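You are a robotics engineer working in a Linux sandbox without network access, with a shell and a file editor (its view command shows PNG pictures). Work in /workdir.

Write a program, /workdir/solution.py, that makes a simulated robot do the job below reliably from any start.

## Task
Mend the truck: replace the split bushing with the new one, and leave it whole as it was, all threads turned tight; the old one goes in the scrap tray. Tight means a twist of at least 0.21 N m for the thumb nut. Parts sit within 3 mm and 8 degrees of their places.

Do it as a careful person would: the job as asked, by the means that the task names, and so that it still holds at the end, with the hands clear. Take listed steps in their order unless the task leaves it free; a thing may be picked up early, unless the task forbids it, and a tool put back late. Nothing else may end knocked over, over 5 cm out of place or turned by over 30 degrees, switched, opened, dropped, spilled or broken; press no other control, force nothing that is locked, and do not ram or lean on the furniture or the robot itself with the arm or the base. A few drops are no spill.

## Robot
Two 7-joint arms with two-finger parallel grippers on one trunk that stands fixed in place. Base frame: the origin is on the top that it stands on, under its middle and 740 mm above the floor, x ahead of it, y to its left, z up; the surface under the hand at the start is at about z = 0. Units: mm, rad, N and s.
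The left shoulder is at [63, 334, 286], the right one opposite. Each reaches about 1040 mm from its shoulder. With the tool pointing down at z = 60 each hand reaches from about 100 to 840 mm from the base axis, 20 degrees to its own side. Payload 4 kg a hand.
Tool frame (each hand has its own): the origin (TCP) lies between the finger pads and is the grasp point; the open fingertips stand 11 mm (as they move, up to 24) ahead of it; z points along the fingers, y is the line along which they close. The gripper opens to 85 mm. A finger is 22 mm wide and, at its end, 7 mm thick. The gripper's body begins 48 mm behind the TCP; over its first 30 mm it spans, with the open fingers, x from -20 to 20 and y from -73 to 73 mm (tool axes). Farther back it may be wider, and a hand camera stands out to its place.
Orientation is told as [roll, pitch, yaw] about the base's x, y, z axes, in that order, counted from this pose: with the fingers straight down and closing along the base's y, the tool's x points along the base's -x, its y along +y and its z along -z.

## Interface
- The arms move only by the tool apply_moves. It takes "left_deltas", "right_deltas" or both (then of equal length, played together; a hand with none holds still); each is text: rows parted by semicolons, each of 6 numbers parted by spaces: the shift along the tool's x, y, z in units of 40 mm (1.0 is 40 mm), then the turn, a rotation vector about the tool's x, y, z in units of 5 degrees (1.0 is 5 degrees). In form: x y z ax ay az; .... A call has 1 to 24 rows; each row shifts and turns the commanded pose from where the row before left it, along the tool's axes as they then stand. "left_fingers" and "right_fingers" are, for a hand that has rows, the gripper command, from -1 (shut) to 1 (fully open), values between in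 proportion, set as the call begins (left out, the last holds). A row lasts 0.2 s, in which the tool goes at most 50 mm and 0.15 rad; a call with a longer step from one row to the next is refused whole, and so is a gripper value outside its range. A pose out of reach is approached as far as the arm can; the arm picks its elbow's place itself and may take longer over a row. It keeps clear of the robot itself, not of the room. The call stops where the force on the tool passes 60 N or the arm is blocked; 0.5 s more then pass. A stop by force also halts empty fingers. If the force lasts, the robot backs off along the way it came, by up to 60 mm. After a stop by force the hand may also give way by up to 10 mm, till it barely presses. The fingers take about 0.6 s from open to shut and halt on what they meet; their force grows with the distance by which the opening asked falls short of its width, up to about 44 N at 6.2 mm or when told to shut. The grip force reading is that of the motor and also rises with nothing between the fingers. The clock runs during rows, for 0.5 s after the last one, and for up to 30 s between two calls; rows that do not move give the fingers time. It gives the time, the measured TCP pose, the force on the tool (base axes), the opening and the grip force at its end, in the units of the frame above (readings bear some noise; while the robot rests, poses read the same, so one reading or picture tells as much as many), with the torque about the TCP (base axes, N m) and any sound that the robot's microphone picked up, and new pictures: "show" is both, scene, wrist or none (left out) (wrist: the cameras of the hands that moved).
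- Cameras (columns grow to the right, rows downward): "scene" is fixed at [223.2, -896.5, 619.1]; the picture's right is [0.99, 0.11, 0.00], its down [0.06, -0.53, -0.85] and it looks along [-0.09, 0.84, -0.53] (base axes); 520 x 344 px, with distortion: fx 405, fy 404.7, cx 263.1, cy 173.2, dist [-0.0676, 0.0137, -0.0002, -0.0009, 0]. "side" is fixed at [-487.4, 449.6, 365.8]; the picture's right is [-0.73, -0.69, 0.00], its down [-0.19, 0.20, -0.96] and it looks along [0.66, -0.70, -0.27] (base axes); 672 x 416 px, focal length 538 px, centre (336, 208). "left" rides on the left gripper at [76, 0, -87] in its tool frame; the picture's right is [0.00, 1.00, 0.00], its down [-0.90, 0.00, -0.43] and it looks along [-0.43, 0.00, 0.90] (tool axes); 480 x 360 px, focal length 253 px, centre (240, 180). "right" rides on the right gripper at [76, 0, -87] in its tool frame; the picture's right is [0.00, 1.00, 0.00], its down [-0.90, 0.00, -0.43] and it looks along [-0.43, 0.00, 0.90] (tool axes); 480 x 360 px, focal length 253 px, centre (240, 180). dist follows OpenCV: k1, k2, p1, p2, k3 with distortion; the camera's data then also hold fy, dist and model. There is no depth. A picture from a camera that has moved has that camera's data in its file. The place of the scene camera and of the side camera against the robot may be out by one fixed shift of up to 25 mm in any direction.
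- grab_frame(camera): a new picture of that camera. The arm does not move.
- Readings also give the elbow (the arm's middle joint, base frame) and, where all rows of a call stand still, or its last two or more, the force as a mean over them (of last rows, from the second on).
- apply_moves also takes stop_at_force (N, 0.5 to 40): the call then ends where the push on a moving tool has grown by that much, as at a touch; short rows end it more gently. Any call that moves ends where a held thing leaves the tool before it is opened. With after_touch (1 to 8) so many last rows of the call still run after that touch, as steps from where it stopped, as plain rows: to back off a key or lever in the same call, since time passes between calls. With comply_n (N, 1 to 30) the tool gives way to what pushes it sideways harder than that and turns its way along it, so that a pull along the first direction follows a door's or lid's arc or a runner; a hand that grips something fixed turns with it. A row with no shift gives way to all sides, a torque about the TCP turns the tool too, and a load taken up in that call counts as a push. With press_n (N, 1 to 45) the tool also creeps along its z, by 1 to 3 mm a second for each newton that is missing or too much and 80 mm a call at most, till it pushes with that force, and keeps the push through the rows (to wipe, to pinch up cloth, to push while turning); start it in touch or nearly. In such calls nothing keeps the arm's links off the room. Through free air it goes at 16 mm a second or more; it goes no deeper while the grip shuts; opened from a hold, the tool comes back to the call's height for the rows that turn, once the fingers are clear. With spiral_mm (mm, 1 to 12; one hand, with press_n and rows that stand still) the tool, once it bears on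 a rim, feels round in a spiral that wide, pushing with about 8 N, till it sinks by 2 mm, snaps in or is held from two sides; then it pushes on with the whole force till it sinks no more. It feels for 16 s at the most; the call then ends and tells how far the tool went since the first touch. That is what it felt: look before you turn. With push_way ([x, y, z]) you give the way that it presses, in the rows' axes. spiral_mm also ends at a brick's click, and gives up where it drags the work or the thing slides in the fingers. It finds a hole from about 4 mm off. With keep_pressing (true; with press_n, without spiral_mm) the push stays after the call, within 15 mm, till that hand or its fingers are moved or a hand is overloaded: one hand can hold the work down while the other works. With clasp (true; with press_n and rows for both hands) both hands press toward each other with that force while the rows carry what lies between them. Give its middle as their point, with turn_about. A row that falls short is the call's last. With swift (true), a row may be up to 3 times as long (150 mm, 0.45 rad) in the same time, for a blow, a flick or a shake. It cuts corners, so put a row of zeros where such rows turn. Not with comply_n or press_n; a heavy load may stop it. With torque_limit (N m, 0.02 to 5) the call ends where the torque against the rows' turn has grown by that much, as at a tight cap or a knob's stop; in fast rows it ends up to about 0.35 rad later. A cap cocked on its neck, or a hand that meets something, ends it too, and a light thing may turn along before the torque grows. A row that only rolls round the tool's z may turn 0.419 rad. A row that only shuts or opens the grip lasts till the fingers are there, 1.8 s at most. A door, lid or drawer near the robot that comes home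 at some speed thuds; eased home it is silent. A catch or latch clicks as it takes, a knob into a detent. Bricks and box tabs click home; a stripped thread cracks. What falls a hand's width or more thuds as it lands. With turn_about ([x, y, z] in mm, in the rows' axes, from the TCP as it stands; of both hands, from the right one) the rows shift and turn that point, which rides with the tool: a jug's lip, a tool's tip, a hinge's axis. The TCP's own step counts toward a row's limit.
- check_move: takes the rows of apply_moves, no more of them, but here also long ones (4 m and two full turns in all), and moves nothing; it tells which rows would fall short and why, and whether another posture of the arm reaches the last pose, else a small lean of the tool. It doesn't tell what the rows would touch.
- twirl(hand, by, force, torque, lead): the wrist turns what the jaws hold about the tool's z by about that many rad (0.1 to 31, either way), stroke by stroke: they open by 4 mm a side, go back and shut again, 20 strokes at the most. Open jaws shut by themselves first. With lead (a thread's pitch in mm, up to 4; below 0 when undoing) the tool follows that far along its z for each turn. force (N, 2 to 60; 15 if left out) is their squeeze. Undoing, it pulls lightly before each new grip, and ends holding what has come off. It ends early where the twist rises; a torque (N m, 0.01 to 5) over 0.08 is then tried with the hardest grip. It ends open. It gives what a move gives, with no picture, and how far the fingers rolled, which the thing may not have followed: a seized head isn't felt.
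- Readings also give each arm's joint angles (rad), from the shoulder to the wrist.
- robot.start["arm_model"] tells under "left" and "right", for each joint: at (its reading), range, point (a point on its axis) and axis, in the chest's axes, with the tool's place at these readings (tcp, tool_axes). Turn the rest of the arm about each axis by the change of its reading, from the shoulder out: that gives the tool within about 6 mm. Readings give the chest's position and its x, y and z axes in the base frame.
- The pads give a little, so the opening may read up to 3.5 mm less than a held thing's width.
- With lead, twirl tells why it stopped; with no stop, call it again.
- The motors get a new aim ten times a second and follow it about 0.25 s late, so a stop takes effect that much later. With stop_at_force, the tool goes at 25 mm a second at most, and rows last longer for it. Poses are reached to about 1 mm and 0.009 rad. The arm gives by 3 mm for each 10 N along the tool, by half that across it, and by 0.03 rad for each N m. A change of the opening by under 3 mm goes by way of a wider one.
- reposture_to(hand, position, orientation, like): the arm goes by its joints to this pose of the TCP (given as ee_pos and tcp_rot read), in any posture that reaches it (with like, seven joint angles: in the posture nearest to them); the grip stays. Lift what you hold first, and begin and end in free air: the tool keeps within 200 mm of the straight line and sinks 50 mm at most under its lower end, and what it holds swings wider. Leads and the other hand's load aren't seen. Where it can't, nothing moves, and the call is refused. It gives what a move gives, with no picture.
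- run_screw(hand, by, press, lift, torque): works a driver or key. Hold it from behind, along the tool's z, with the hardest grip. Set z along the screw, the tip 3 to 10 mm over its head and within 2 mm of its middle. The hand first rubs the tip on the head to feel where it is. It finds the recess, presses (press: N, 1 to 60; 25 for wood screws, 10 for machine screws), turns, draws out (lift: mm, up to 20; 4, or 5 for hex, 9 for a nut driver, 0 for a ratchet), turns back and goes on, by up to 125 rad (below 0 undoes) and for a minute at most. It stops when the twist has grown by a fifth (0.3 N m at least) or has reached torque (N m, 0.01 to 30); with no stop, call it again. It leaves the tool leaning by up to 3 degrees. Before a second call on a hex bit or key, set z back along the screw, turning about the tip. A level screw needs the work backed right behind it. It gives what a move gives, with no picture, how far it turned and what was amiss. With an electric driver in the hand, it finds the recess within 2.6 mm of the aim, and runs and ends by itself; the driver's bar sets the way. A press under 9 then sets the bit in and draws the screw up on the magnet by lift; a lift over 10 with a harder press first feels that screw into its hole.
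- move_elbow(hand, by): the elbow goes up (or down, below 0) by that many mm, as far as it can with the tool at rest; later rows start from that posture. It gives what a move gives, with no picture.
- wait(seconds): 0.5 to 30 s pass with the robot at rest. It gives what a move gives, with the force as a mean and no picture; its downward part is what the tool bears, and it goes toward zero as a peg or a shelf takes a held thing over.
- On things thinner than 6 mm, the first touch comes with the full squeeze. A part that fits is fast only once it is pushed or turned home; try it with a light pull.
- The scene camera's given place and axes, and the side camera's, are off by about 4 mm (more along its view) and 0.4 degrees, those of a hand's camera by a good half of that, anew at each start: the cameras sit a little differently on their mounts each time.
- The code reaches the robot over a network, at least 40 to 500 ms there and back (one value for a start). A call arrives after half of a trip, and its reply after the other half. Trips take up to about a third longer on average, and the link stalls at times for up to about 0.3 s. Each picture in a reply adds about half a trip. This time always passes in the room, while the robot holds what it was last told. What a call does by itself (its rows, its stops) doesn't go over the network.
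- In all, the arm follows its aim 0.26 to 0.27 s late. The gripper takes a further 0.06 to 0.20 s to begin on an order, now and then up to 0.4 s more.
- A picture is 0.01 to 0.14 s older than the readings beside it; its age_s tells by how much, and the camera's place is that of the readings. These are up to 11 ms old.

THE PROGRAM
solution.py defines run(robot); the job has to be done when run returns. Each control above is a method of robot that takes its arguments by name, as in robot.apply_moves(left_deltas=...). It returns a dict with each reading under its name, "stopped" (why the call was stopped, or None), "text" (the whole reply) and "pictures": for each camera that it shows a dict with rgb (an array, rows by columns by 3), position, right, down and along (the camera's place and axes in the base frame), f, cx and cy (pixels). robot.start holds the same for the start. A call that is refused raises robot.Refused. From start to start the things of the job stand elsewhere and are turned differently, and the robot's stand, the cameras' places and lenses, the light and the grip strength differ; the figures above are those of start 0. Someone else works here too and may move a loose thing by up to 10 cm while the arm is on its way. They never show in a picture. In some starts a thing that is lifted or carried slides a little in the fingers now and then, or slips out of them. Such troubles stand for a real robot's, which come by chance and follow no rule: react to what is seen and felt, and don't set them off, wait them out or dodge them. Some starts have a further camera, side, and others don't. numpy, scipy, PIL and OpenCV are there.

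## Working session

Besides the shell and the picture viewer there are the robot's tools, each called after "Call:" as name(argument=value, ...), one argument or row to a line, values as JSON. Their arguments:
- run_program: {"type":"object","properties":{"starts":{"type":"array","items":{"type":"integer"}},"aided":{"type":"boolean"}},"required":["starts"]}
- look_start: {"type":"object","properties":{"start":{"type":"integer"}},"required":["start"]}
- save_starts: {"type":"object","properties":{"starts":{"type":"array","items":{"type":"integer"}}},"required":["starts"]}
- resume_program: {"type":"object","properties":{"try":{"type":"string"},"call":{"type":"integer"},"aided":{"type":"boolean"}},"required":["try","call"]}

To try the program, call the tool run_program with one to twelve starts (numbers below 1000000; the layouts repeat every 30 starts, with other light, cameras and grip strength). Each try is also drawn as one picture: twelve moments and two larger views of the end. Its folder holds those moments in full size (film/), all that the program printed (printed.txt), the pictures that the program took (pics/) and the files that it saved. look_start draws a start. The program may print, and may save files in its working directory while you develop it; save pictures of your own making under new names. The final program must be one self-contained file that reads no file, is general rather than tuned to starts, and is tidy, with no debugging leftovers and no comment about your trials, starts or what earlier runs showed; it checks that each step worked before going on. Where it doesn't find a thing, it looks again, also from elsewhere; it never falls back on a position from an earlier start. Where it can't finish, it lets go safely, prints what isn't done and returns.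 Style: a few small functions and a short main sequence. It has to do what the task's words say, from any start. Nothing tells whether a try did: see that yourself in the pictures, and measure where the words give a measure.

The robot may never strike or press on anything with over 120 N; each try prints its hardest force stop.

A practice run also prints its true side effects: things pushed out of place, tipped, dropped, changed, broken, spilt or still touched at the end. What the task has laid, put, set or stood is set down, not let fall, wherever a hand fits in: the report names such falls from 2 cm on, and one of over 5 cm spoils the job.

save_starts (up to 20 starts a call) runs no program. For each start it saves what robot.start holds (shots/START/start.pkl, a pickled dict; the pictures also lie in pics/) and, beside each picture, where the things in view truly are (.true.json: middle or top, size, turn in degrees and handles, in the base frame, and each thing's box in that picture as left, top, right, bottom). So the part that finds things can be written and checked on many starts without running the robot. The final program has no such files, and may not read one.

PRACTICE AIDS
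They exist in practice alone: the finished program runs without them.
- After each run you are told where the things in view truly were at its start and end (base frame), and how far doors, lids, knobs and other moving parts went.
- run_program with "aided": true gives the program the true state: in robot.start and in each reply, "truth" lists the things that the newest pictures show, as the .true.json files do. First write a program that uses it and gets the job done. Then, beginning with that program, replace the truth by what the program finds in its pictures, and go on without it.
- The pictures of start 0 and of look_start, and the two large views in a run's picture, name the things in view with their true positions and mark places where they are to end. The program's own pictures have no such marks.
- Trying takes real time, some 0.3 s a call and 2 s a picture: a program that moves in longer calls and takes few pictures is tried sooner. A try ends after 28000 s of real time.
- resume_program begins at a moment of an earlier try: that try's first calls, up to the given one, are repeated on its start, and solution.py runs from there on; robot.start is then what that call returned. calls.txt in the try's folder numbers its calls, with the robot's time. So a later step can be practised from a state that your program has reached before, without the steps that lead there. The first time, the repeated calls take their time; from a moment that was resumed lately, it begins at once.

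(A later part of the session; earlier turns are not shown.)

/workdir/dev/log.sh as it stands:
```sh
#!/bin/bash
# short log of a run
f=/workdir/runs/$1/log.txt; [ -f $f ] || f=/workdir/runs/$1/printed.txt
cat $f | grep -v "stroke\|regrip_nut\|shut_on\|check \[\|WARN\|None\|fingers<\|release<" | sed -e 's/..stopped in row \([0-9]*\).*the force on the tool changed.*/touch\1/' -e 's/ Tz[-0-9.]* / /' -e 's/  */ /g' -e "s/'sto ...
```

```bash
cd /workdir && dev/log.sh 023_start72 | awk '/slipped out/{c++} c==1{print}' | head -150
```

```text
!! Trying again: the thick washer has slipped out of the fingers.
 631.9 travel<orbit r 3 [ 311.5 -396. 313.1] e[ 0.1 -0.5 -0.2] y30.3 t0.2 F[-0.3 0.7 -0.2] w42.0 
 633.9 travel<orbit r 5 [ 310.1 -396.4 170. ] e[-1.3 -0.9 0. ] y30.4 t0.2 F[0.9 0. 0. ] w42.0 
 look new[311, -396, 48]y-177t1 hanger[329, -378, 66]y-45t2 cone[311, -396, 67]y-45t2 washer[353, -476, 3]y-123t0 nut[480, -499, 8]y-154t0 split[66, -177, 12]y-60t0
 638.5 travel<orbit r 12 [ 310.4 -396.2 170.5] e[-1. -0.7 0.5] y120.6 t0.3 F[0. 0.7 0.5] w42.0 
 look new[311, -396, 48]y-177t1 hanger[329, -378, 66]y-45t2 cone[311, -396, 67]y-45t2 washer[353, -476, 3]y-123t0 nut[480, -499, 8]y-154t0 split[66, -177, 12]y-60t0
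 643.2 travel<orbit r 12 [ 310.5 -395.7 170.2] e[-0.9 -0.2 0.1] y-149.6 t0.4 F[ 0.9 -0.2 0.4] w42.0 
 look new[311, -396, 48]y-177t1 hanger[329, -378, 66]y-45t2 cone[311, -396, 67]y-45t2 washer[353, -476, 3]y-123t0 nut[480, -499, 8]y-154t0 split[66, -177, 12]y-60t0
 648.1 travel<orbit r 12 [ 311. -395.9 170.6] e[-0.4 -0.4 0.4] y-59.5 t0.2 F[-0.2 0.4 0.5] w42.0 
 look new[311, -396, 48]y-177t1 hanger[329, -378, 66]y-45t2 cone[311, -396, 67]y-45t2 washer[353, -476, 3]y-123t0 nut[480, -499, 8]y-154t0 split[66, -177, 12]y-60t0
 find thick washer in 4: [0.95, 0.95, 0.94, 0.88, 0.88, 0.87] [ 354.3 -475.9 -0.5] [0. 0. 0.]
 chosen, cost 57, clash 0 101 top 170 legs 3 way 0
 656.4 travel<hover_over r 12 [ 354.4 -475.4 170.4] e[0.1 0.5 0.1] y-149.9 t0.1 F[-0.3 -1.2 0.7] w42.0 
 658.1 travel<hover_over r 3 [ 352.3 -476.9 85.1] e[-2. -1. 1.2] y-149.8 t0.2 F[0. 0.1 0.7] w42.0 
 look new[311, -396, 48]y-177t1 hanger[329, -378, 66]y-45t2 cone[311, -396, 67]y-45t2 washer[353, -476, 3]y-123t0 nut[480, -499, 8]y-154t0 split[66, -177, 12]y-60t0
 662.4 travel<orbit r 3 [ 353.3 -476.4 169.9] e[-0.4 -0.2 -0.1] y-149.8 t0.2 F[-0.5 -0.5 0.1] w42.0 
 665.6 travel<orbit r 11 [ 354.4 -475.6 169.6] e[ 0.1 0.3 -0.4] y-71.2 t0.0 F[ 0.2 -0.3 -0.1] w42.0 
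 look new[311, -396, 48]y-177t1 hanger[329, -378, 66]y-45t2 cone[311, -396, 67]y-45t2 washer[353, -476, 3]y-123t0 nut[480, -499, 8]y-154t0 split[66, -177, 12]y-60t0
 670.3 travel<orbit r 12 [ 354.3 -474.8 170.5] e[0. 1.1 0.5] y-161.3 t0.3 F[2.1 0.4 0.3] w42.0 
 look new[311, -396, 48]y-177t1 hanger[329, -378, 66]y-45t2 cone[311, -396, 67]y-45t2 washer[353, -476, 3]y-123t0 nut[480, -499, 8]y-154t0 split[66, -177, 12]y-60t0
 674.9 travel<orbit r 12 [ 354.7 -476. 169.5] e[ 0.4 -0.1 -0.5] y108.2 t0.3 F[-0.8 0.1 0.4] w42.0 
 look new[311, -396, 48]y-177t1 hanger[329, -378, 66]y-45t2 cone[311, -396, 67]y-45t2 washer[353, -476, 3]y-123t0 nut[480, -499, 8]y-154t0 split[66, -177, 12]y-60t0
 679.4 travel<orbit r 12 [ 355.1 -475.7 170. ] e[ 0.8 0.2 -0. ] y18.7 t0.1 F[ 0.1 0.7 -0.1] w42.0 
 682.8 travel<orbit r 0 [ 354.5 -476. 170. ] e[-0. -0.1 -0. ] y18.4 t0.3 F[-0.1 0.4 -0.4] w42.0 
 look new[311, -396, 48]y-177t1 hanger[329, -378, 66]y-45t2 cone[311, -396, 67]y-45t2 washer[353, -476, 3]y-123t0 nut[480, -499, 8]y-154t0 split[66, -177, 12]y-60t0
 find thick washer in 4: [0.97, 0.97, 0.9, 0.89, 0.61, 0.58] [ 354. -476.1 -0.3] [0. 0. 0.]
 chosen, cost 50, clash 0 59 top 170 legs 3 way 0
 688.8 travel<hover_over r 3 [ 357.3 -474.6 169.9] e[-0.3 -0.6 -0.1] y29.8 t9.9 F[ 0.8 -0.1 -0.1] w42.0 
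 690.4 travel<hover_over r 3 [ 359.5 -474.2 86. ] e[ 1.9 -0.2 0.4] y30.2 t10.0 F[ 0.6 -0.3 0. ] w42.0 
 look new[311, -396, 48]y-177t1 hanger[329, -378, 66]y-45t2 cone[311, -396, 67]y-45t2 washer[353, -476, 3]y-123t0 nut[480, -499, 8]y-154t0 split[66, -177, 12]y-60t0
 find thick washer in 1: [0.94, 0.84] [ 354.2 -476.1 -0.9] [0. 0. 0.]
 694.0 sound<pick r 3 [ 357.1 -473.8 58.4] e[-0.7 0.2 -0.6] y30.2 t10.0 F[ 0.1 -0.1 -0.2] w42.0 
 696.4 slide<sound r 11 [ 357. -473.9 42. ] e[-0.6 0.1 22.1] y30.2 t10.0 F[-1.2 0.4 -0.4] w42.0 touch7
 697.9 slide<sound r 7 [ 357.5 -474.3 41.8] e[ 0.9 -0.5 21.9] y30.3 t9.8 F[-1.7 -1.5 0.9] w42.0 touch2
 level -0.9 -> 17.9
!! Trying again: something beside the thick washer is in the fingers' way.
 703.1 travel<orbit r 3 [ 357.2 -474.9 168.7] e[-0.3 -0.9 -1.3] y30.2 t10.0 F[ 0. -0.2 0.6] w42.0 
 704.6 travel<orbit r 3 [ 354. -476.2 169.2] e[-0.2 -0.1 -0.8] y18.2 t0.4 F[0.2 0.4 0.5] w42.0 
 look new[311, -396, 48]y-178t1 hanger[329, -378, 66]y-44t3 cone[311, -396, 67]y-44t3 washer[353, -476, 3]y-123t0 nut[480, -499, 8]y-154t0 split[66, -177, 12]y-60t0
 709.3 travel<orbit r 12 [ 354.2 -475.8 170.1] e[0. 0.3 0.1] y108.5 t0.2 F[ 0.1 -0.1 -0.4] w42.0 
 look new[311, -396, 48]y-178t1 hanger[329, -378, 66]y-44t3 cone[311, -396, 67]y-44t3 washer[353, -476, 3]y-123t0 nut[480, -499, 8]y-154t0 split[66, -177, 12]y-60t0
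 714.0 travel<orbit r 12 [ 354.1 -475.6 170.3] e[-0.1 0.5 0.3] y-161.6 t0.2 F[-0.1 0.7 0. ] w42.0 
 look new[311, -396, 48]y-178t1 hanger[329, -378, 66]y-44t3 cone[311, -396, 67]y-44t3 washer[353, -476, 3]y-123t0 nut[480, -499, 8]y-154t0 split[66, -177, 12]y-60t0
 718.7 travel<orbit r 12 [ 354.7 -475.4 169.4] e[ 0.5 0.7 -0.7] y-71.4 t0.1 F[ 0.2 -0.4 0. ] w42.0 
 722.4 travel<orbit r 0 [ 354.3 -475.9 169.6] e[-0. -0. -0.3] y-71.6 t0.0 F[ 0.6 0.2 -0.5] w42.0 
 look new[311, -396, 48]y-178t1 hanger[329, -378, 66]y-44t3 cone[311, -396, 67]y-44t3 washer[353, -476, 3]y-123t0 nut[480, -499, 8]y-154t0 split[66, -177, 12]y-60t0
 find thick washer in 4: [0.97, 0.97, 0.9, 0.89, 0.56, 0.55] [ 353.9 -476.1 -1.1] [0. 0. 0.]
 chosen, cost 74, clash 14 97 top 170 legs 3 way 0
 729.1 travel<hover_over r 4 [ 354.2 -478.2 169.7] e[ 0.3 -0. -0.2] y-89.9 t4.9 F[-0.7 -0.2 -0.1] w42.0 
 733.8 travel<hover_over r 16 [ 353.2 -479.1 84.2] e[-0.7 -0.9 -0. ] y-89.8 t4.9 F[-0.1 -0.5 -0.8] w42.0 
 look new[311, -396, 48]y-178t1 hanger[329, -378, 66]y-44t3 cone[311, -396, 67]y-44t3 washer[353, -476, 3]y-123t0 nut[480, -499, 8]y-154t0 split[66, -177, 12]y-60t0
 find thick washer in 1: [0.95, 0.95] [ 354.1 -476.2 -0.5] [0. 0. 0.]
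 737.3 sound<pick r 3 [ 353.3 -478.4 57.7] e[-0.8 -0.1 -1. ] y-89.8 t5.0 F[ 0.4 -0.2 0.5] w42.0 
 739.1 slide<sound r 11 [ 354.6 -478.1 50.1] e[ 0.6 0.3 30.8] y-90.0 t5.0 F[ 1.4 -0.6 1.4] w42.0 touch4
 740.8 slide<sound r 9 [ 354.1 -479.1 46. ] e[-0.9 -0.8 26.7] y-90.3 t5.0 F[-0.4 -1.7 1.5] w42.0 touch3
 742.4 slide<sound r 8 [ 353.7 -479.7 42.5] e[-0.3 -0.1 23.2] y-90.4 t5.3 F[-0.5 -1.2 0.9] w42.0 touch3
 744.0 slide<sound r 7 [ 354.2 -478.8 41.9] e[ 0.7 1.3 22.6] y-90.3 t5.2 F[-0.4 -1.1 0. ] w42.0 touch2
 level -0.5 -> 18.6
!! Trying again: something beside the thick washer is in the fingers' way.
 749.3 travel<orbit r 3 [ 354. -476.5 169. ] e[-0.3 1.9 -1. ] y-90.3 t5.1 F[-0.6 0.3 0.2] w42.0 
 751.2 travel<orbit r 4 [ 354.8 -475.7 170.4] e[0.7 0.5 0.4] y-71.1 t0.3 F[ 0.1 0.1 -0.2] w42.0 
 look new[311, -396, 48]y-180t1 hanger[329, -378, 66]y-44t2 cone[311, -396, 67]y-45t2 washer[353, -476, 3]y-123t0 nut[480, -499, 8]y-154t0 split[66, -177, 12]y-60t0
 755.9 travel<orbit r 12 [ 354.1 -476. 169.7] e[-0. 0.2 -0.4] y-161.5 t0.3 F[-0.7 0.3 -0.1] w42.0 
 look new[311, -396, 48]y-180t1 hanger[329, -378, 66]y-44t2 cone[311, -396, 67]y-45t2 washer[353, -476, 3]y-123t0 nut[480, -499, 8]y-154t0 split[66, -177, 12]y-60t0
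 760.7 travel<orbit r 12 [ 354.2 -476.6 170. ] e[ 0.1 -0.4 0. ] y108.7 t0.1 F[0.5 0.4 0.3] w42.0 
 look new[311, -396, 48]y-180t1 hanger[329, -378, 66]y-44t2 cone[311, -396, 67]y-45t2 washer[353, -476, 3]y-123t0 nut[480, -499, 8]y-154t0 split[66, -177, 12]y-60t0
 765.3 travel<orbit r 12 [ 354.2 -475.8 170.6] e[0.1 0.4 0.6] y18.6 t0.3 F[ 0.2 -0.2 -0.1] w42.0 
 768.7 travel<orbit r 0 [ 354.3 -475.9 170.2] e[0.2 0.2 0. ] y18.6 t0.3 F[ 0. 0.6 -0.1] w42.0 
 look new[311, -396, 48]y-180t1 hanger[329, -378, 66]y-44t2 cone[311, -396, 67]y-45t2 washer[353, -476, 3]y-123t0 nut[480, -499, 8]y-154t0 split[66, -177, 12]y-60t0
 find thick washer in 4: [0.97, 0.97, 0.96, 0.89, 0.89, 0.89] [ 354.1 -476.2 -0.7] [0. 0. 0.]
 chosen, cost 81, clash 16 118 top 170 legs 3 way 0
 776.2 travel<hover_over r 10 [ 354.2 -476.4 170.1] e[ 0.1 -0.2 -0.1] y90.2 t0.2 F[0.3 0.6 0.1] w42.0 
 780.9 travel<hover_over r 16 [ 354.5 -476.4 82.1] e[ 0.4 -0.2 -1.6] y90.1 t0.2 F[ 0.4 -0.3 0.2] w42.0 
 look new[311, -396, 48]y-180t1 hanger[329, -378, 66]y-44t2 cone[311, -396, 67]y-45t2 washer[353, -476, 3]y-123t0 nut[480, -499, 8]y-154t0 split[66, -177, 12]y-60t0
 find thick washer in 1: [0.96, 0.95] [ 354. -476.8 0.7] [0. 0. 0.]
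 784.5 sound<pick r 3 [ 355.3 -479.6 59.7] e[ 1.3 -2.8 0.6] y89.6 t0.2 F[ 0.1 -5.9 3.7] w42.0 
 786.0 slide<sound r 12 [ 355. -480.1 58.1] e[ 0.9 -2.3 39.7] y89.4 t0.4 F[-0.1 -0.5 0.4] w42.0 touch3
 787.7 slide<sound r 11 [ 356. -481.2 52.8] e[ 1. -1. 34.4] y89.3 t0.5 F[-0.5 -2.1 0.8] w42.0 touch3
 789.2 slide<sound r 10 [ 355.6 -481.1 52.1] e[-0.2 0.7 33.7] y89.1 t0.6 F[-0.5 -0.7 0.6] w42.0 touch2
 level 0.7 -> 29.7
!! Trying again: something beside the thick washer is in the fingers' way.
 794.2 travel<orbit r 3 [ 355.7 -480.1 169.3] e[-0.1 0.6 -0.7] y89.2 t0.5 F[ 0.7 0.2 -0.3] w42.0 
 797.2 travel<orbit r 10 [ 354.1 -475.8 169.5] e[ 0.1 1. -0.5] y18.7 t0.2 F[ 0. -0.2 0.5] w42.0 
 look new[311, -396, 48]y180t0 hanger[329, -378, 66]y-45t3 cone[311, -396, 67]y-47t3 washer[353, -476, 3]y-123t0 nut[480, -499, 8]y-154t0 split[66, -177, 12]y-60t0
 801.8 travel<orbit r 12 [ 354.6 -476.2 169. ] e[ 0.6 0.6 -1. ] y108.8 t0.3 F[1.3 0.1 0.4] w42.0 
 look new[311, -396, 48]y180t0 hanger[329, -378, 66]y-45t3 cone[311, -396, 67]y-47t3 washer[353, -476, 3]y-123t0 nut[480, -499, 8]y-154t0 split[66, -177, 12]y-60t0
 806.5 travel<orbit r 12 [ 353.9 -475.5 169.7] e[-0.1 1.3 -0.3] y-161.1 t0.3 F[-1.1 0.8 0.2] w42.0 
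 look new[311, -396, 48]y180t0 hanger[329, -378, 66]y-45t3 cone[311, -396, 67]y-47t3 washer[353, -476, 3]y-123t0 nut[480, -499, 8]y-154t0 split[66, -177, 12]y-60t0
 811.1 travel<orbit r 12 [ 353.2 -475.6 169. ] e[-0.8 1.2 -1. ] y-71.5 t0.2 F[-0.5 -0.1 -0.7] w42.0 
 814.8 travel<orbit r 0 [ 354.2 -476.2 170. ] e[0.4 0.2 0.3] y-71.6 t0.4 F[-0.1 0.6 0.2] w42.0 
 look new[311, -396, 48]y180t0 hanger[329, -378, 66]y-45t3 cone[311, -396, 67]y-47t3 washer[353, -476, 3]y-123t0 nut[480, -499, 8]y-154t0 split[66, -177, 12]y-60t0
 find thick washer in 4: [0.98, 0.98, 0.91, 0.91, 0.61, 0.59] [ 354.1 -476.3 -0.4] [0. 0. 0.]
 chosen, cost 128, clash 29 160 top 170 legs 3 way 0
 823.4 travel<hover_over r 18 [ 351.9 -475.8 169.9] e[-0.4 -0.6 0.2] y149.8 t5.0 F[0.7 0.3 0.5] w42.0 
 827.9 travel<hover_over r 16 [ 352.4 -475.1 85.8] e[0.1 0.1 1. ] y149.8 t5.1 F[-1.1 -1.1 2.8] w42.4 
 look new[311, -396, 48]y179t1 hanger[331, -380, 67]y-48t8 cone[311, -396, 69]y-50t6 washer[353, -476, 3]y-123t0 nut[480, -499, 8]y-154t0 split[66, -177, 12]y-60t0
 find thick washer in 1: [0.94, 0.92] [ 354.2 -476.2 0.1] [0. 0. 0.]
 831.5 sound<pick r 3 [ 351. -476.7 67.4] e[-1.4 -1.5 8.1] y149.8 t5.5 F[-10.1 -7.1 18.6] w42.7 
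 832.9 sound<pick r 2 [ 350.8 -476.9 66.9] e[-1.6 -1.7 7.6] y149.8 t5.5 F[-8.8 -6.2 16.5] w42.7 
 834.3 sound<pick r 2 [ 350.4 -476.7 66.7] e[-2. -1.5 7.4] y149.8 t5.4 F[-9.5 -5. 16.2] w42.7 
!! Trying again: the right hand does not get to [ 352. -475. 59.].
 836.6 travel<orbit r 4 [ 352.7 -475. 171.3] e[0.3 0.2 1.3] y149.9 t5.1 F[ 0.2 -0.2 0.4] w42.2 
 841.0 travel<orbit r 17 [ 352.4 -476. 169.9] e[-1.8 0.2 -0.1] y18.7 t0.2 F[ 0.3 -0.6 -0.2] w42.2 
 844.5 travel<orbit r 0 [ 353.9 -476.2 170.3] e[ 0.2 -0. 0.3] y18.7 t0.0 F[0.1 0.3 1.4] w42.2 
 look new[311, -396, 48]y179t0 hanger[329, -378, 66]y-45t3 cone[311, -396, 67]y-51t3 washer[353, -476, 3]y-123t0 nut[480, -499, 8]y-154t0 split[66, -177, 12]y-60t0
 849.1 travel<orbit r 12 [ 353.7 -475.9 170.3] e[-0.5 0.3 0.3] y108.7 t0.1 F[0.8 0.3 0. ] w42.2 
 look new[311, -396, 48]y179t0 hanger[329, -378, 66]y-45t3 cone[311, -396, 67]y-51t3 washer[353, -476, 3]y-123t0 nut[480, -499, 8]y-154t0 split[66, -177, 12]y-60t0
 853.8 travel<orbit r 12 [ 353.9 -476.6 170.2] e[-0.3 -0.4 0.1] y-161.3 t0.3 F[ 0.4 0.4 -0.1] w42.2 
 856.6 travel<orbit r 0 [ 354.2 -476.3 170.5] e[0.1 0. 0.4] y-161.4 t0.2 F[ 0.3 0.1 -0.3] w42.2 
 look new[311, -396, 48]y179t0 hanger[329, -378, 66]y-45t3 cone[311, -396, 67]y-51t3 washer[353, -476, 3]y-123t0 nut[480, -499, 8]y-154t0 split[66, -177, 12]y-60t0
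 861.2 travel<orbit r 12 [ 354.2 -476.1 169.9] e[-0. 0.1 -0.2] y-71.5 t0.2 F[-0.1 0.5 1.1] w42.2 
 look new[311, -396, 48]y179t0 hanger[329, -378, 66]y-45t3 cone[311, -396, 67]y-51t3 washer[353, -476, 3]y-123t0 nut[480, -499, 8]y-154t0 split[66, -177, 12]y-60t0
 find thick washer in 4: [0.98, 0.97, 0.9, 0.89, 0.57, 0.49] [ 354. -476.2 -1. ] [0. 0. 0.]
 chosen, cost 358, clash 0 103 top 170 legs 3 way 0
 868.3 travel<hover_over r 11 [ 353.8 -476.3 170.3] e[-0.2 -0.1 0.2] y-149.9 t0.1 F[-0.8 0.5 -0.1] w42.2 
 869.9 travel<hover_over r 3 [ 354.2 -476.5 83.6] e[ 0.2 -0.3 0.2] y-149.9 t0.1 F[-0.6 0.1 -0.5] w42.2 
 look new[311, -396, 48]y179t0 hanger[329, -378, 66]y-45t3 cone[311, -396, 67]y-51t3 washer[353, -476, 3]y-123t0 nut[480, -499, 8]y-154t0 split[66, -177, 12]y-60t0
 874.1 travel<orbit r 3 [ 354.3 -474.9 170.2] e[0.2 1.4 0.2] y-149.8 t0.1 F[ 0.1 -0.8 0.5] w42.2 
 877.2 travel<orbit r 11 [ 353.6 -476.2 170.3] e[-0.4 0. 0.3] y-71.4 t0.1 F[ 0.1 0.9 -0.2] w42.2 
 look new[311, -396, 48]y179t0 hanger[329, -378, 66]y-45t3 cone[311, -396, 67]y-51t3 washer[353, -476, 3]y-123t0 nut[480, -499, 8]y-154t0 split[66, -177, 12]y-60t0
 881.9 travel<orbit r 12 [ 354.1 -475.9 170.1] e[0.1 0.3 0. ] y-161.6 t0.3 F[-0.2 0.5 0.1] w42.2 
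 look new[311, -396, 48]y179t0 hanger[329, -378, 66]y-45t3 cone[311, -396, 67]y-51t3 washer[353, -476, 3]y-123t0 nut[480, -499, 8]y-154t0 split[66, -177, 12]y-60t0
 886.5 travel<orbit r 12 [ 353.6 -476.3 170.1] e[-0.4 -0.1 0. ] y108.8 t0.2 F[ 0.9 0.6 -1.2] w42.2 
 look new[311, -396, 48]y179t0 hanger[329, -378, 66]y-45t3 cone[311, -396, 67]y-51t3 washer[353, -476, 3]y-123t0 nut[480, -499, 8]y-154t0 split[66, -177, 12]y-60t0
 891.2 travel<orbit r 12 [ 354. -476.3 170.4] e[-0. -0.1 0.3] y18.2 t0.1 F[-0.1 -0.3 0. ] w42.2 
 893.8 travel<orbit r 0 [ 354.1 -476.3 170. ] e[ 0.1 -0.1 -0.2] y18.3 t0.2 F[-0.7 0.5 -1.2] w42.2 
 look new[311, -396, 48]y179t0 hanger[329, -378, 66]y-45t3 cone[311, -396, 67]y-51t3 washer[353, -476, 3]y-123t0 nut[480, -499, 8]y-154t0 split[66, -177, 12]y-60t0
 find thick washer in 4: [0.97, 0.97, 0.96, 0.89, 0.89, 0.89] [ 354.1 -476.2 -1. ] [0. 0. 0.]
 chosen, cost 351, clash 0 62 top 170 legs 3 way 0
 900.1 travel<hover_over r 3 [ 358. -474.6 170. ] e[ 0.3 -0.5 -0.2] y30.0 t9.9 F[-0.1 0.4 0.3] w42.2 
 901.7 travel<hover_over r 3 [ 355.7 -475.8 85.4] e[-2. -1.7 0.5] y29.9 t9.9 F[-0.1 -0.3 0.2] w42.2 
 look new[311, -396, 48]y179t0 hanger[329, -378, 66]y-45t3 cone[311, -396, 67]y-51t3 washer[353, -476, 3]y-123t0 nut[480, -499, 8]y-154t0 split[66, -177, 12]y-60t0
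 find thick washer in 1: [0.93, 0.84] [ 354. -476.5 -1.3] [0. 0. 0.]
 905.2 sound<pick r 3 [ 356.9 -474.4 58.3] e[-0.7 -0. -0.3] y29.9 t9.8 F[0. 0.7 0.4] w42.2 
 907.4 slide<sound r 11 [ 357.6 -474.2 43.3] e[ 0.2 -0. 23.4] y30.0 t9.7 F[-0.7 0.4 1.6] w42.2 touch6
 908.9 slide<sound r 7 [ 357.5 -474.5 42.3] e[ 0.1 -0.4 22.4] y29.9 t9.7 F[-0.6 -1.9 1.3] w42.2 touch2
 level -1.3 -> 18.4
!! Trying again: something beside the thick washer is in the fingers' way.
 914.1 travel<orbit r 3 [ 356.5 -471.6 169.2] e[-1.1 2.5 -0.8] y30.0 t10.1 F[ 0.2 -0.1 0.2] w42.2 
 915.7 travel<orbit r 3 [ 354.4 -476.3 169.9] e[ 0.4 0.2 -0.1] y18.6 t0.3 F[-0.9 0.4 -0.1] w42.2 
 look new[311, -396, 48]y179t1 hanger[329, -378, 66]y-44t3 cone[311, -396, 67]y-50t3 washer[353, -476, 3]y-123t0 nut[480, -499, 8]y-154t0 split[66, -177, 12]y-60t0
 920.7 travel<orbit r 12 [ 354.9 -476.4 170.5] e[0.9 0.1 0.5] y108.7 t0.4 F[-0.3 0.1 0.4] w42.2 
 look new[311, -396, 48]y179t1 hanger[329, -378, 66]y-44t3 cone[311, -396, 67]y-50t3 washer[353, -476, 3]y-123t0 nut[480, -499, 8]y-154t0 split[66, -177, 12]y-60t0
 925.4 travel<orbit r 12 [ 354.8 -476.3 170.1] e[ 0.8 0.2 -0. ] y-161.6 t0.2 F[-0.5 0.3 -0.3] w42.2 
 look new[311, -396, 48]y179t1 hanger[329, -378, 66]y-44t3 cone[311, -396, 67]y-50t3 washer[353, -476, 3]y-123t0 nut[480, -499, 8]y-154t0 split[66, -177, 12]y-60t0
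 930.0 travel<orbit r 12 [ 354.9 -475.9 169. ] e[ 0.9 0.6 -1.1] y-71.2 t0.0 F[0.9 0. 1.6] w42.2 
 933.7 travel<orbit r 0 [ 354.6 -476.3 170.3] e[ 0.4 -0. 0.5] y-71.4 t0.1 F[-0.2 -0.4 0. ] w42.2 
 look new[311, -396, 48]y179t1 hanger[329, -378, 66]y-44t3 cone[311, -396, 67]y-50t3 washer[353, -476, 3]y-123t0 nut[480, -499, 8]y-154t0 split[66, -177, 12]y-60t0
 find thick washer in 4: [0.98, 0.98, 0.97, 0.9, 0.9, 0.89] [ 354. -476.1 -0.9] [0. 0. 0.]
 chosen, cost 373, clash 14 97 top 170 legs 3 way 0
```

```bash
cd /workdir && dev/log.sh 023_start72 | grep -v "look\|orbit" | awk '/slipped out/{c++} c==0{a[NR%6]=$0} c==1&&!d{for(i=NR+1;i<NR+6;i++)print a[i%6]; d=1} ' ; echo ...; dev/log.sh 023_start72 | grep -v "look\|orbit" | awk '$1>935&&$1<1030{p=1} $1+0>1030{p=0} p' | head -60
```

```text
 616.0 pick<take r 3 [ 242.3 -160.7 24.1] e[ 0.3 -0.7 -0.1] y120.2 t0.1 F[-0.4 -0.2 0.2] w41.8 
 620.6 slide<pick r 7 [ 242.5 -160. 48.8] e[ 0.2 0.2 -0.4] y119.9 t0.0 F[ 0.2 0. -0.8] w26.9 H[-1.1 -0.1 20.8]t0 
 chosen, cost 1, clash 0 0 top 253 legs 3 way 0
 623.2 travel<approach r 6 [ 242. -161.4 253.2] e[-0.4 -1.2 0.2] y119.9 t0.1 F[0. 0.2 0.3] w26.5 H[-1.8 0.2 21.2]t0 
 626.5 travel<approach r 10 [ 310.8 -396.2 253.3] e[-0.4 0.3 0.3] y44.9 t0.4 F[-0.6 0. 0.3] w17.8 H[ 28.2 -86.8 249.9]t0 ['heard: thud', 'stopped in row 10 (right hand): the held thing left the tool; 
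...
 940.1 travel<hover_over r 4 [ 354.6 -478.5 169.9] e[ 0.6 -0.3 0.1] y-90.1 t5.1 F[-0.3 -1. -0.4] w42.2 
 944.8 travel<hover_over r 16 [ 353.6 -477.2 83.5] e[-0.4 1. -0.9] y-90.0 t5.1 F[-0.3 -0.1 -0.5] w42.2 
 find thick washer in 1: [0.95, 0.95] [ 354. -476.3 -0.5] [0. 0. 0.]
 948.2 sound<pick r 3 [ 353.8 -478.1 57.8] e[-0.2 0.2 -1. ] y-90.0 t5.1 F[-0.3 -0.4 -0.3] w42.2 
 950.1 slide<sound r 11 [ 353.8 -478.3 48. ] e[-0.1 0.1 28.7] y-90.0 t5.2 F[ 1.2 0.3 -0.7] w42.2 touch4
 952.9 slide<sound r 9 [ 355. -479.1 23.2] e[ 0.8 -0.9 3.9] y-90.0 t5.1 F[0.6 0.5 0.4] w42.2 touch9
 954.4 slide<sound r 2 [ 355.1 -479.2 23.2] e[-0.1 -0.2 3.9] y-90.0 t5.1 F[ 0.4 -0.2 0.3] w42.2 touch2
 level -0.5 -> -0.1
 956.2 pick<take r 4 [ 354.1 -478.8 31.2] e[ 0.1 -0.6 -0. ] y-90.0 t5.1 F[-1. 0.2 0.2] w42.2 
 957.8 pick<take r 3 [ 353.7 -478.6 24.9] e[-0.3 -0.4 -0.3] y-90.0 t5.1 F[0.3 0.1 0.2] w42.2 
 962.2 slide<pick r 7 [ 354.8 -479.2 49.8] e[-0.1 0.1 -0.3] y-90.0 t5.1 F[0.6 0.1 0.3] w25.8 H[ 3.2 0.2 23.2]t0 
 chosen, cost 4, clash 0 0 top 164 legs 3 way 0
 964.4 travel<approach r 4 [ 354.3 -478.7 165.6] e[-0.6 0.6 1.6] y-90.0 t5.1 F[ 0.2 0.4 -0.6] w25.8 H[ 2.7 -0.3 22.9]t0 
 966.8 travel<approach r 7 [ 307.9 -400.3 162.8] e[ 0.1 -0.3 -1.2] y-134.6 t5.0 F[-0.5 0. -0.9] w25.8 H[ 2.6 -0.1 22.1]t0 
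 968.2 travel<approach r 2 [ 308. -399. 134.] e[0.2 1. 0. ] y-134.5 t5.0 F[-0.4 -0.5 0. ] w25.8 H[ 3.7 0.1 22.4]t0 
 grip thick washer [([-0.4, 0.4])]
 971.0 slide<find_pin r 5 [ 308.4 -400.5 123. ] e[ 0.7 -0.6 0.1] y-134.5 t5.0 F[ 0.4 0.3 -0.2] w25.8 H[ 3.1 0.1 22.4]t0 
 972.4 find_pin<thread r 2 [ 307.4 -399.6 123.1] e[0.3 0.3 0.1] y-135.0 t5.0 F[ 0.5 -0.3 -0.3] w25.8 H[ 3.2 0. 22.5]t0 
 975.0 find_pin<thread r 8 [ 307.3 -399.9 115.3] e[ 0.1 -0.1 0.3] y-135.0 t5.0 F[0.6 0.1 0.3] w25.8 H[ 3.4 -0.1 22.7]t0 
 978.2 slide<thread r 12 [ 307.7 -399.6 99. ] e[0.3 0.2 4.8] y-135.0 t5.0 F[0.1 0.5 0.7] w25.8 H[ 2.9 -0.2 22.3]t1 touch11
 979.8 slide<thread r 4 [ 307.5 -399.9 99. ] e[-0.2 -0.4 4.8] y-135.0 t5.0 F[0.1 1.3 1.9] w25.8 H[ 3.3 -0.3 22.4]t1 touch3
== screw on the thumb nut
 chosen, cost 5, clash 0 0 top 159 legs 3 way 0
 987.0 travel<hover_over r 11 [ 482. -499. 157.8] e[ 1.5 0. -1. ] y-59.7 t0.3 F[-1. 0.1 0.1] w41.5 
 988.6 travel<hover_over r 3 [ 480.1 -498.9 89.5] e[-0.4 0.1 -0.3] y-59.8 t0.3 F[-0.5 -0.8 0.2] w41.5 
 find thumb nut in 1: [0.86, 0.83] [ 479.7 -497.7 2.8] [0. 0. 0.]
 992.2 sound<pick r 3 [ 478.8 -497.4 67.3] e[-0.9 0.3 -0.4] y-59.7 t0.1 F[0.6 0.9 0.3] w41.5 
 996.1 slide<sound r 14 [ 479. -496.9 22.3] e[-0.6 0.4 3.9] y-59.7 t0.1 F[-1. 0.3 2. ] w41.5 touch14
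 997.5 slide<sound r 2 [ 479.3 -497. 22.3] e[ 0.6 -0.2 3.9] y-59.8 t0.1 F[0.3 0.5 0.8] w41.5 touch2
 level 2.8 -> -0.1
 999.5 pick<take r 5 [ 480.2 -498.4 35.9] e[-0.2 0.5 -0.9] y-59.8 t0.1 F[ 0.3 0.3 -0.5] w41.5 
1000.9 pick<take r 2 [ 480.2 -498.4 35.9] e[-0.2 0.5 -0.9] y-59.8 t0.1 F[ 0.6 0.1 -0.8] w41.5 
1002.3 pick<take r 2 [ 480.5 -499.4 36.9] e[ 0.1 -0.5 0.1] y-59.8 t0.1 F[ 1. -0.2 -0.3] w41.5 
1004.0 pick<take r 3 [ 480.8 -499.3 30.8] e[ 0.4 -0.4 -0. ] y-60.2 t0.1 F[0.1 0. 0.3] w41.5 
1008.0 slide<pick r 7 [ 480.4 -498.6 56.7] e[-0.1 0.4 0.9] y-60.3 t0.1 F[0.2 0.1 0. ] w29.8 H[ 0.7 -0. 22.7]t0 
 chosen, cost 2, clash 0 0 top 170 legs 3 way 0
1010.6 travel<approach r 4 [ 480.1 -498.1 169.2] e[-0.4 0.8 -0.3] y-60.2 t0.1 F[-0.3 0.1 0.4] w20.9 H[ 0.4 -20.3 161.2]t0 ['stopped in row 4 (right hand): the held thing left the tool; the commanded p
!! Trying again: the thumb nut has slipped out of the fingers.
 find thumb nut in 4: [0.95, 0.95, 0.95, 0.95, 0.95, 0.95] [ 462.9 -507.9 1.8] [0. 0. 0.]
 chosen, cost 55, clash 0 92 top 330 legs 3 way 0
```

```bash
cd /workdir && for s in 74 75 77; do echo "#### $s"; dev/log.sh 023_start$s | grep -v "orbit" | grep -B12 -A12 "Trying again" | cut -c1-170; done
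```

```text
#### 74
 chosen, cost 29, clash 0 24 top 156 legs 3 way 0
 366.6 travel<hover_over r 3 [ 108.9 -206. 156.2] e[-1. 1. 0.4] y-159.8 t29.8 F[ 0.3 -0.6 -0.1] w41.9 
 372.0 travel<hover_over r 22 [ 500.8 -613.3 154.6] e[-1.5 -1.7 -1.2] y29.6 t5.0 F[-0.3 0.2 -0.1] w41.9 
 373.4 travel<hover_over r 3 [ 501.2 -613.2 95.5] e[-1.1 -1.6 -0.3] y29.8 t5.0 F[ 0. 0.7 -0.7] w41.9 
 look new[501, -612, 18]y-57t0 hanger[652, -680, 28]y-90t25 cone[341, -541, 6]y-119t0 washer[261, -519, 3]y-58t0 nut[560, -520, 8]y-143t0 split[101, -211, 12]y145t0
 find new bushing in 1: [0.93, 0.92] [ 501.1 -612.4 9.3] [0. 0. 0.]
 376.6 sound<pick r 3 [ 502.1 -612.6 70.5] e[-0.8 -1.2 1.2] y29.7 t5.0 F[ 0.1 -0.1 -0.1] w41.9 
 379.9 slide<sound r 14 [ 501.2 -613. 32.9] e[-1.5 -1.2 13.6] y29.8 t5.0 F[-0.2 -0.2 0.5] w41.9 touch12
 381.3 slide<sound r 5 [ 501.2 -613.1 32.9] e[ 0.1 -0. 13.6] y29.8 t5.0 F[0.6 0.3 1.1] w41.9 touch2
 level 9.3 -> 9.6
 383.0 pick<take r 4 [ 502.7 -611.2 40.9] e[-0.1 0.2 -0.7] y30.0 t5.1 F[-0.4 0. 0.1] w41.9 
 384.5 pick<take r 3 [ 502.5 -611.2 34.7] e[-0.3 0.2 -0.9] y30.0 t5.1 F[-0.5 -0.5 0. ] w41.9 
!! Trying again: the fingers have missed the new bushing.
 look new[500, -609, 18]y-49t0 hanger[652, -680, 28]y-90t25 cone[341, -541, 6]y-119t0 washer[261, -519, 3]y-58t0 nut[560, -520, 8]y-143t0 split[101, -211, 12]y145t0
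 look new[500, -609, 18]y-49t0 hanger[652, -680, 28]y-90t25 cone[341, -541, 6]y-119t0 washer[261, -519, 3]y-58t0 nut[560, -520, 8]y-143t0 split[101, -211, 12]y145t0
 look new[500, -609, 18]y-49t0 hanger[652, -680, 28]y-90t25 cone[341, -541, 6]y-119t0 washer[261, -519, 3]y-58t0 nut[560, -520, 8]y-143t0 split[101, -211, 12]y145t0
 look new[500, -609, 18]y-49t0 hanger[652, -680, 28]y-90t25 cone[341, -541, 6]y-119t0 washer[261, -519, 3]y-58t0 nut[560, -520, 8]y-143t0 split[101, -211, 12]y145t0
 find new bushing in 4: [0.96, 0.95, 0.9, 0.88, 0.62, 0.61] [ 500.7 -609. 9.9] [0. 0. 0.]
 chosen, cost 17, clash 0 28 top 170 legs 3 way 0
 419.7 travel<hover_over r 7 [ 500.7 -609.1 169.5] e[-0. -0.1 -0.4] y-119.9 t0.2 F[-0.2 -0.2 1. ] w42.4 
 421.2 travel<hover_over r 3 [ 499. -608.9 95.7] e[-1.7 0.1 0.7] y-119.9 t0.2 F[0.1 0.3 1.1] w42.4 
 look new[500, -609, 18]y-49t0 hanger[652, -680, 28]y-90t25 cone[341, -541, 6]y-119t0 washer[261, -519, 3]y-58t0 nut[560, -520, 8]y-143t0 split[101, -211, 12]y145t0
 find new bushing in 1: [0.9, 0.88] [ 500.4 -610. 7.6] [0. 0. 0.]
 424.4 sound<pick r 3 [ 500.6 -609.1 67.2] e[0.2 0.9 0.5] y-119.9 t0.2 F[ 1.1 -0.8 0.6] w42.4 
 427.7 slide<sound r 14 [ 500.9 -610.2 32.1] e[ 0.1 -0.3 13.7] y-119.9 t0.3 F[-0.7 0. 0.4] w42.4 touch12
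#### 75
 402.1 travel<hover_over r 24 [ 394.8 -256.7 259.3] e[ 0.4 0.4 -0.2] y-143.9 t3.7 F[-0.4 -0.5 0.5] w42.2 
 404.8 travel<hover_over r 9 [ 443.5 -430. 260. ] e[0.3 0.1 0.2] y150.2 t4.8 F[ 0.4 -0.3 -0.3] w42.2 
 408.5 travel<hover_over r 0 [ 443. -430.4 259.7] e[-0.3 -0.3 -0.1] y150.0 t5.0 F[-1.1 -0.6 0.1] w42.2 
 410.4 travel<hover_over r 5 [ 443.6 -430.3 85. ] e[ 0.5 -0. -0.5] y150.0 t4.9 F[-0.8 0.8 -0.9] w42.2 
 look new[445, -431, 8]y104t0 hanger[296, -507, 28]y-30t25 cone[440, -340, 6]y153t0 washer[540, -420, 3]y-59t0 nut[221, -141, 8]y-122t0 split[28, -140, 12]y91t0
 find new bushing in 1: [0.89, 0.87] [ 444.3 -431.3 -1.7] [0. 0. 0.]
 413.7 sound<pick r 3 [ 442.5 -430.2 58.3] e[0. 0. 0.1] y150.0 t4.9 F[-0.1 -0.1 -1.2] w42.2 
 416.7 slide<sound r 11 [ 442.6 -430.6 23.2] e[ 0.2 -0.4 3.9] y150.0 t4.9 F[0. 0.1 0.1] w42.2 touch11
 418.1 slide<sound r 2 [ 442.5 -430.4 23.2] e[-0.1 0.2 3.9] y150.0 t4.9 F[ 0. -0.5 1. ] w42.2 touch2
 level -1.7 -> -0.1
 419.8 pick<take r 4 [ 442.8 -431.1 31.8] e[-0.2 -0.6 -0.1] y150.0 t5.0 F[-0.6 -0.4 0.5] w42.2 
 421.3 pick<take r 3 [ 442.4 -430.8 25.5] e[-0.6 -0.3 -0.4] y150.0 t4.9 F[ 0.4 0. -0.7] w42.2 
!! Trying again: the fingers have missed the new bushing.
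 look new[393, -377, 8]y100t0 hanger[296, -507, 28]y-30t25 cone[440, -340, 6]y153t0 washer[540, -420, 3]y-59t0 nut[221, -141, 8]y-122t0 split[28, -140, 12]y91t0
 look new[393, -377, 8]y100t0 hanger[296, -507, 28]y-30t25 cone[440, -340, 6]y153t0 washer[540, -420, 3]y-59t0 nut[221, -141, 8]y-122t0 split[28, -140, 12]y91t0
 look new[393, -377, 8]y100t0 hanger[296, -507, 28]y-30t25 cone[440, -340, 6]y153t0 washer[540, -420, 3]y-59t0 nut[221, -141, 8]y-122t0 split[28, -140, 12]y91t0
 look new[393, -377, 8]y100t0 hanger[296, -507, 28]y-30t25 cone[440, -340, 6]y153t0 washer[540, -420, 3]y-59t0 nut[221, -141, 8]y-122t0 split[28, -140, 12]y91t0
 find new bushing in 4: [0.87, 0.85, 0.84, 0.82, 0.64, 0.59] [ 393.3 -377.8 0.9] [0. 0. 0.]
 chosen, cost 37, clash 0 50 top 170 legs 3 way 0
 453.6 travel<hover_over r 5 [ 392.5 -379.5 169.9] e[-0.8 0.4 -0.1] y-90.0 t5.1 F[ 0. -0.5 -0.2] w41.9 
 455.1 travel<hover_over r 3 [ 392.1 -380.9 86.7] e[-1.2 -1. -0.1] y-90.0 t5.1 F[-0.4 -0.3 -0.1] w41.9 
 look new[393, -377, 8]y100t0 hanger[296, -507, 28]y-30t25 cone[440, -340, 6]y153t0 washer[540, -420, 3]y-59t0 nut[221, -141, 8]y-122t0 split[28, -140, 12]y91t0
 find new bushing in 1: [0.9, 0.88] [ 393.4 -376.9 0.9] [0. 0. 0.]
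 458.4 sound<pick r 3 [ 393.5 -379.5 61.3] e[ 0.1 -0.5 0.4] y-90.0 t5.1 F[-0.8 -0.2 1. ] w41.9 
 461.7 slide<sound r 12 [ 393.6 -379. 23.3] e[0.4 0.2 4. ] y-90.0 t5.1 F[-0.5 0.6 0. ] w41.9 touch12
#### 77
== mount the new bushing
 chosen, cost 37, clash 0 50 top 260 legs 3 way -0
 414.5 travel<hover_over r 3 [ 26.5 -132.9 261.2] e[1. 0.1 0.9] y-125.2 t0.2 F[ 0.4 0.1 -0.4] w41.3 
 419.6 travel<hover_over r 22 [ 436.5 -525.2 260.4] e[-0.1 -0.9 0.1] y89.8 t5.0 F[-0.9 0. 0. ] w41.3 
 422.8 travel<hover_over r 0 [ 436.8 -524.9 260.5] e[ 0.2 -0.3 0.2] y89.8 t4.7 F[ 0.4 0.1 -0.2] w41.3 
 424.4 travel<hover_over r 5 [ 436.6 -523.8 85.9] e[-0. 0.5 0.4] y89.8 t4.7 F[ 0. 0.4 -0.2] w41.3 
 look new[437, -526, 8]y-138t0 hanger[276, -487, 28]y-30t25 cone[541, -380, 6]y-59t0 washer[221, -139, 3]y31t0 nut[460, -301, 8]y75t0 split[29, -140, 12]y-50t0
 find new bushing in 1: [0.96, 0.94] [ 437. -527.2 2.9] [0. 0. 0.]
 426.6 sound<pick r 3 [ 437.5 -524.6 63.2] e[0.5 0.5 0.3] y89.9 t5.2 F[-0.6 -0.2 1.1] w41.3 
 429.2 slide<sound r 12 [ 438.8 -525. 31.1] e[ 1.9 0. 11.8] y89.8 t5.1 F[ 0.3 -0.1 0.1] w41.3 touch10
 430.2 slide<sound r 4 [ 438.4 -525.2 31.3] e[-0.5 -0.2 12. ] y89.8 t5.1 F[-0.3 -0.3 0.5] w41.3 touch2
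 level 2.9 -> 8.0
!! Trying again: something beside the new bushing is in the fingers' way.
 look new[437, -526, 8]y-138t0 hanger[276, -487, 28]y-30t25 cone[541, -380, 6]y-59t0 washer[221, -139, 3]y31t0 nut[460, -301, 8]y75t0 split[29, -140, 12]y-50t0
 look new[437, -526, 8]y-138t0 hanger[276, -487, 28]y-30t25 cone[541, -380, 6]y-59t0 washer[221, -139, 3]y31t0 nut[460, -301, 8]y75t0 split[29, -140, 12]y-50t0
 look new[437, -526, 8]y-138t0 hanger[276, -487, 28]y-30t25 cone[541, -380, 6]y-59t0 washer[221, -139, 3]y31t0 nut[460, -301, 8]y75t0 split[29, -140, 12]y-50t0
 look new[437, -526, 8]y-138t0 hanger[276, -487, 28]y-30t25 cone[541, -380, 6]y-59t0 washer[221, -139, 3]y31t0 nut[460, -301, 8]y75t0 split[29, -140, 12]y-50t0
 find new bushing in 4: [0.95, 0.9, 0.71, 0.62, 0.57, 0.57] [ 436.8 -525.8 -0.3] [0. 0. 0.]
 chosen, cost 34, clash 0 47 top 170 legs 3 way 0
 454.3 travel<hover_over r 4 [ 437. -527.6 170.7] e[0.2 0.3 0.5] y-89.9 t5.0 F[0.9 0. 0.1] w41.3 
 455.5 travel<hover_over r 3 [ 435.1 -528.7 84.5] e[-1.7 -0.8 -1.2] y-90.0 t5.1 F[ 0. 0.1 -0.2] w41.3 
 look new[437, -526, 8]y-138t0 hanger[276, -487, 28]y-30t25 cone[541, -380, 6]y-59t0 washer[221, -139, 3]y31t0 nut[460, -301, 8]y75t0 split[29, -140, 12]y-50t0
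 find new bushing in 1: [0.97, 0.97] [ 436.8 -525.7 -0.2] [0. 0. 0.]
 457.7 sound<pick r 3 [ 437.8 -527.4 60.2] e[1. 0.4 0.4] y-89.9 t5.0 F[ 0.6 -0.5 0.8] w41.3 
 460.7 slide<sound r 12 [ 437.8 -526.6 23.2] e[0.5 1.2 3.9] y-90.0 t5.1 F[-0.6 0.5 1.1] w41.3 touch12
```

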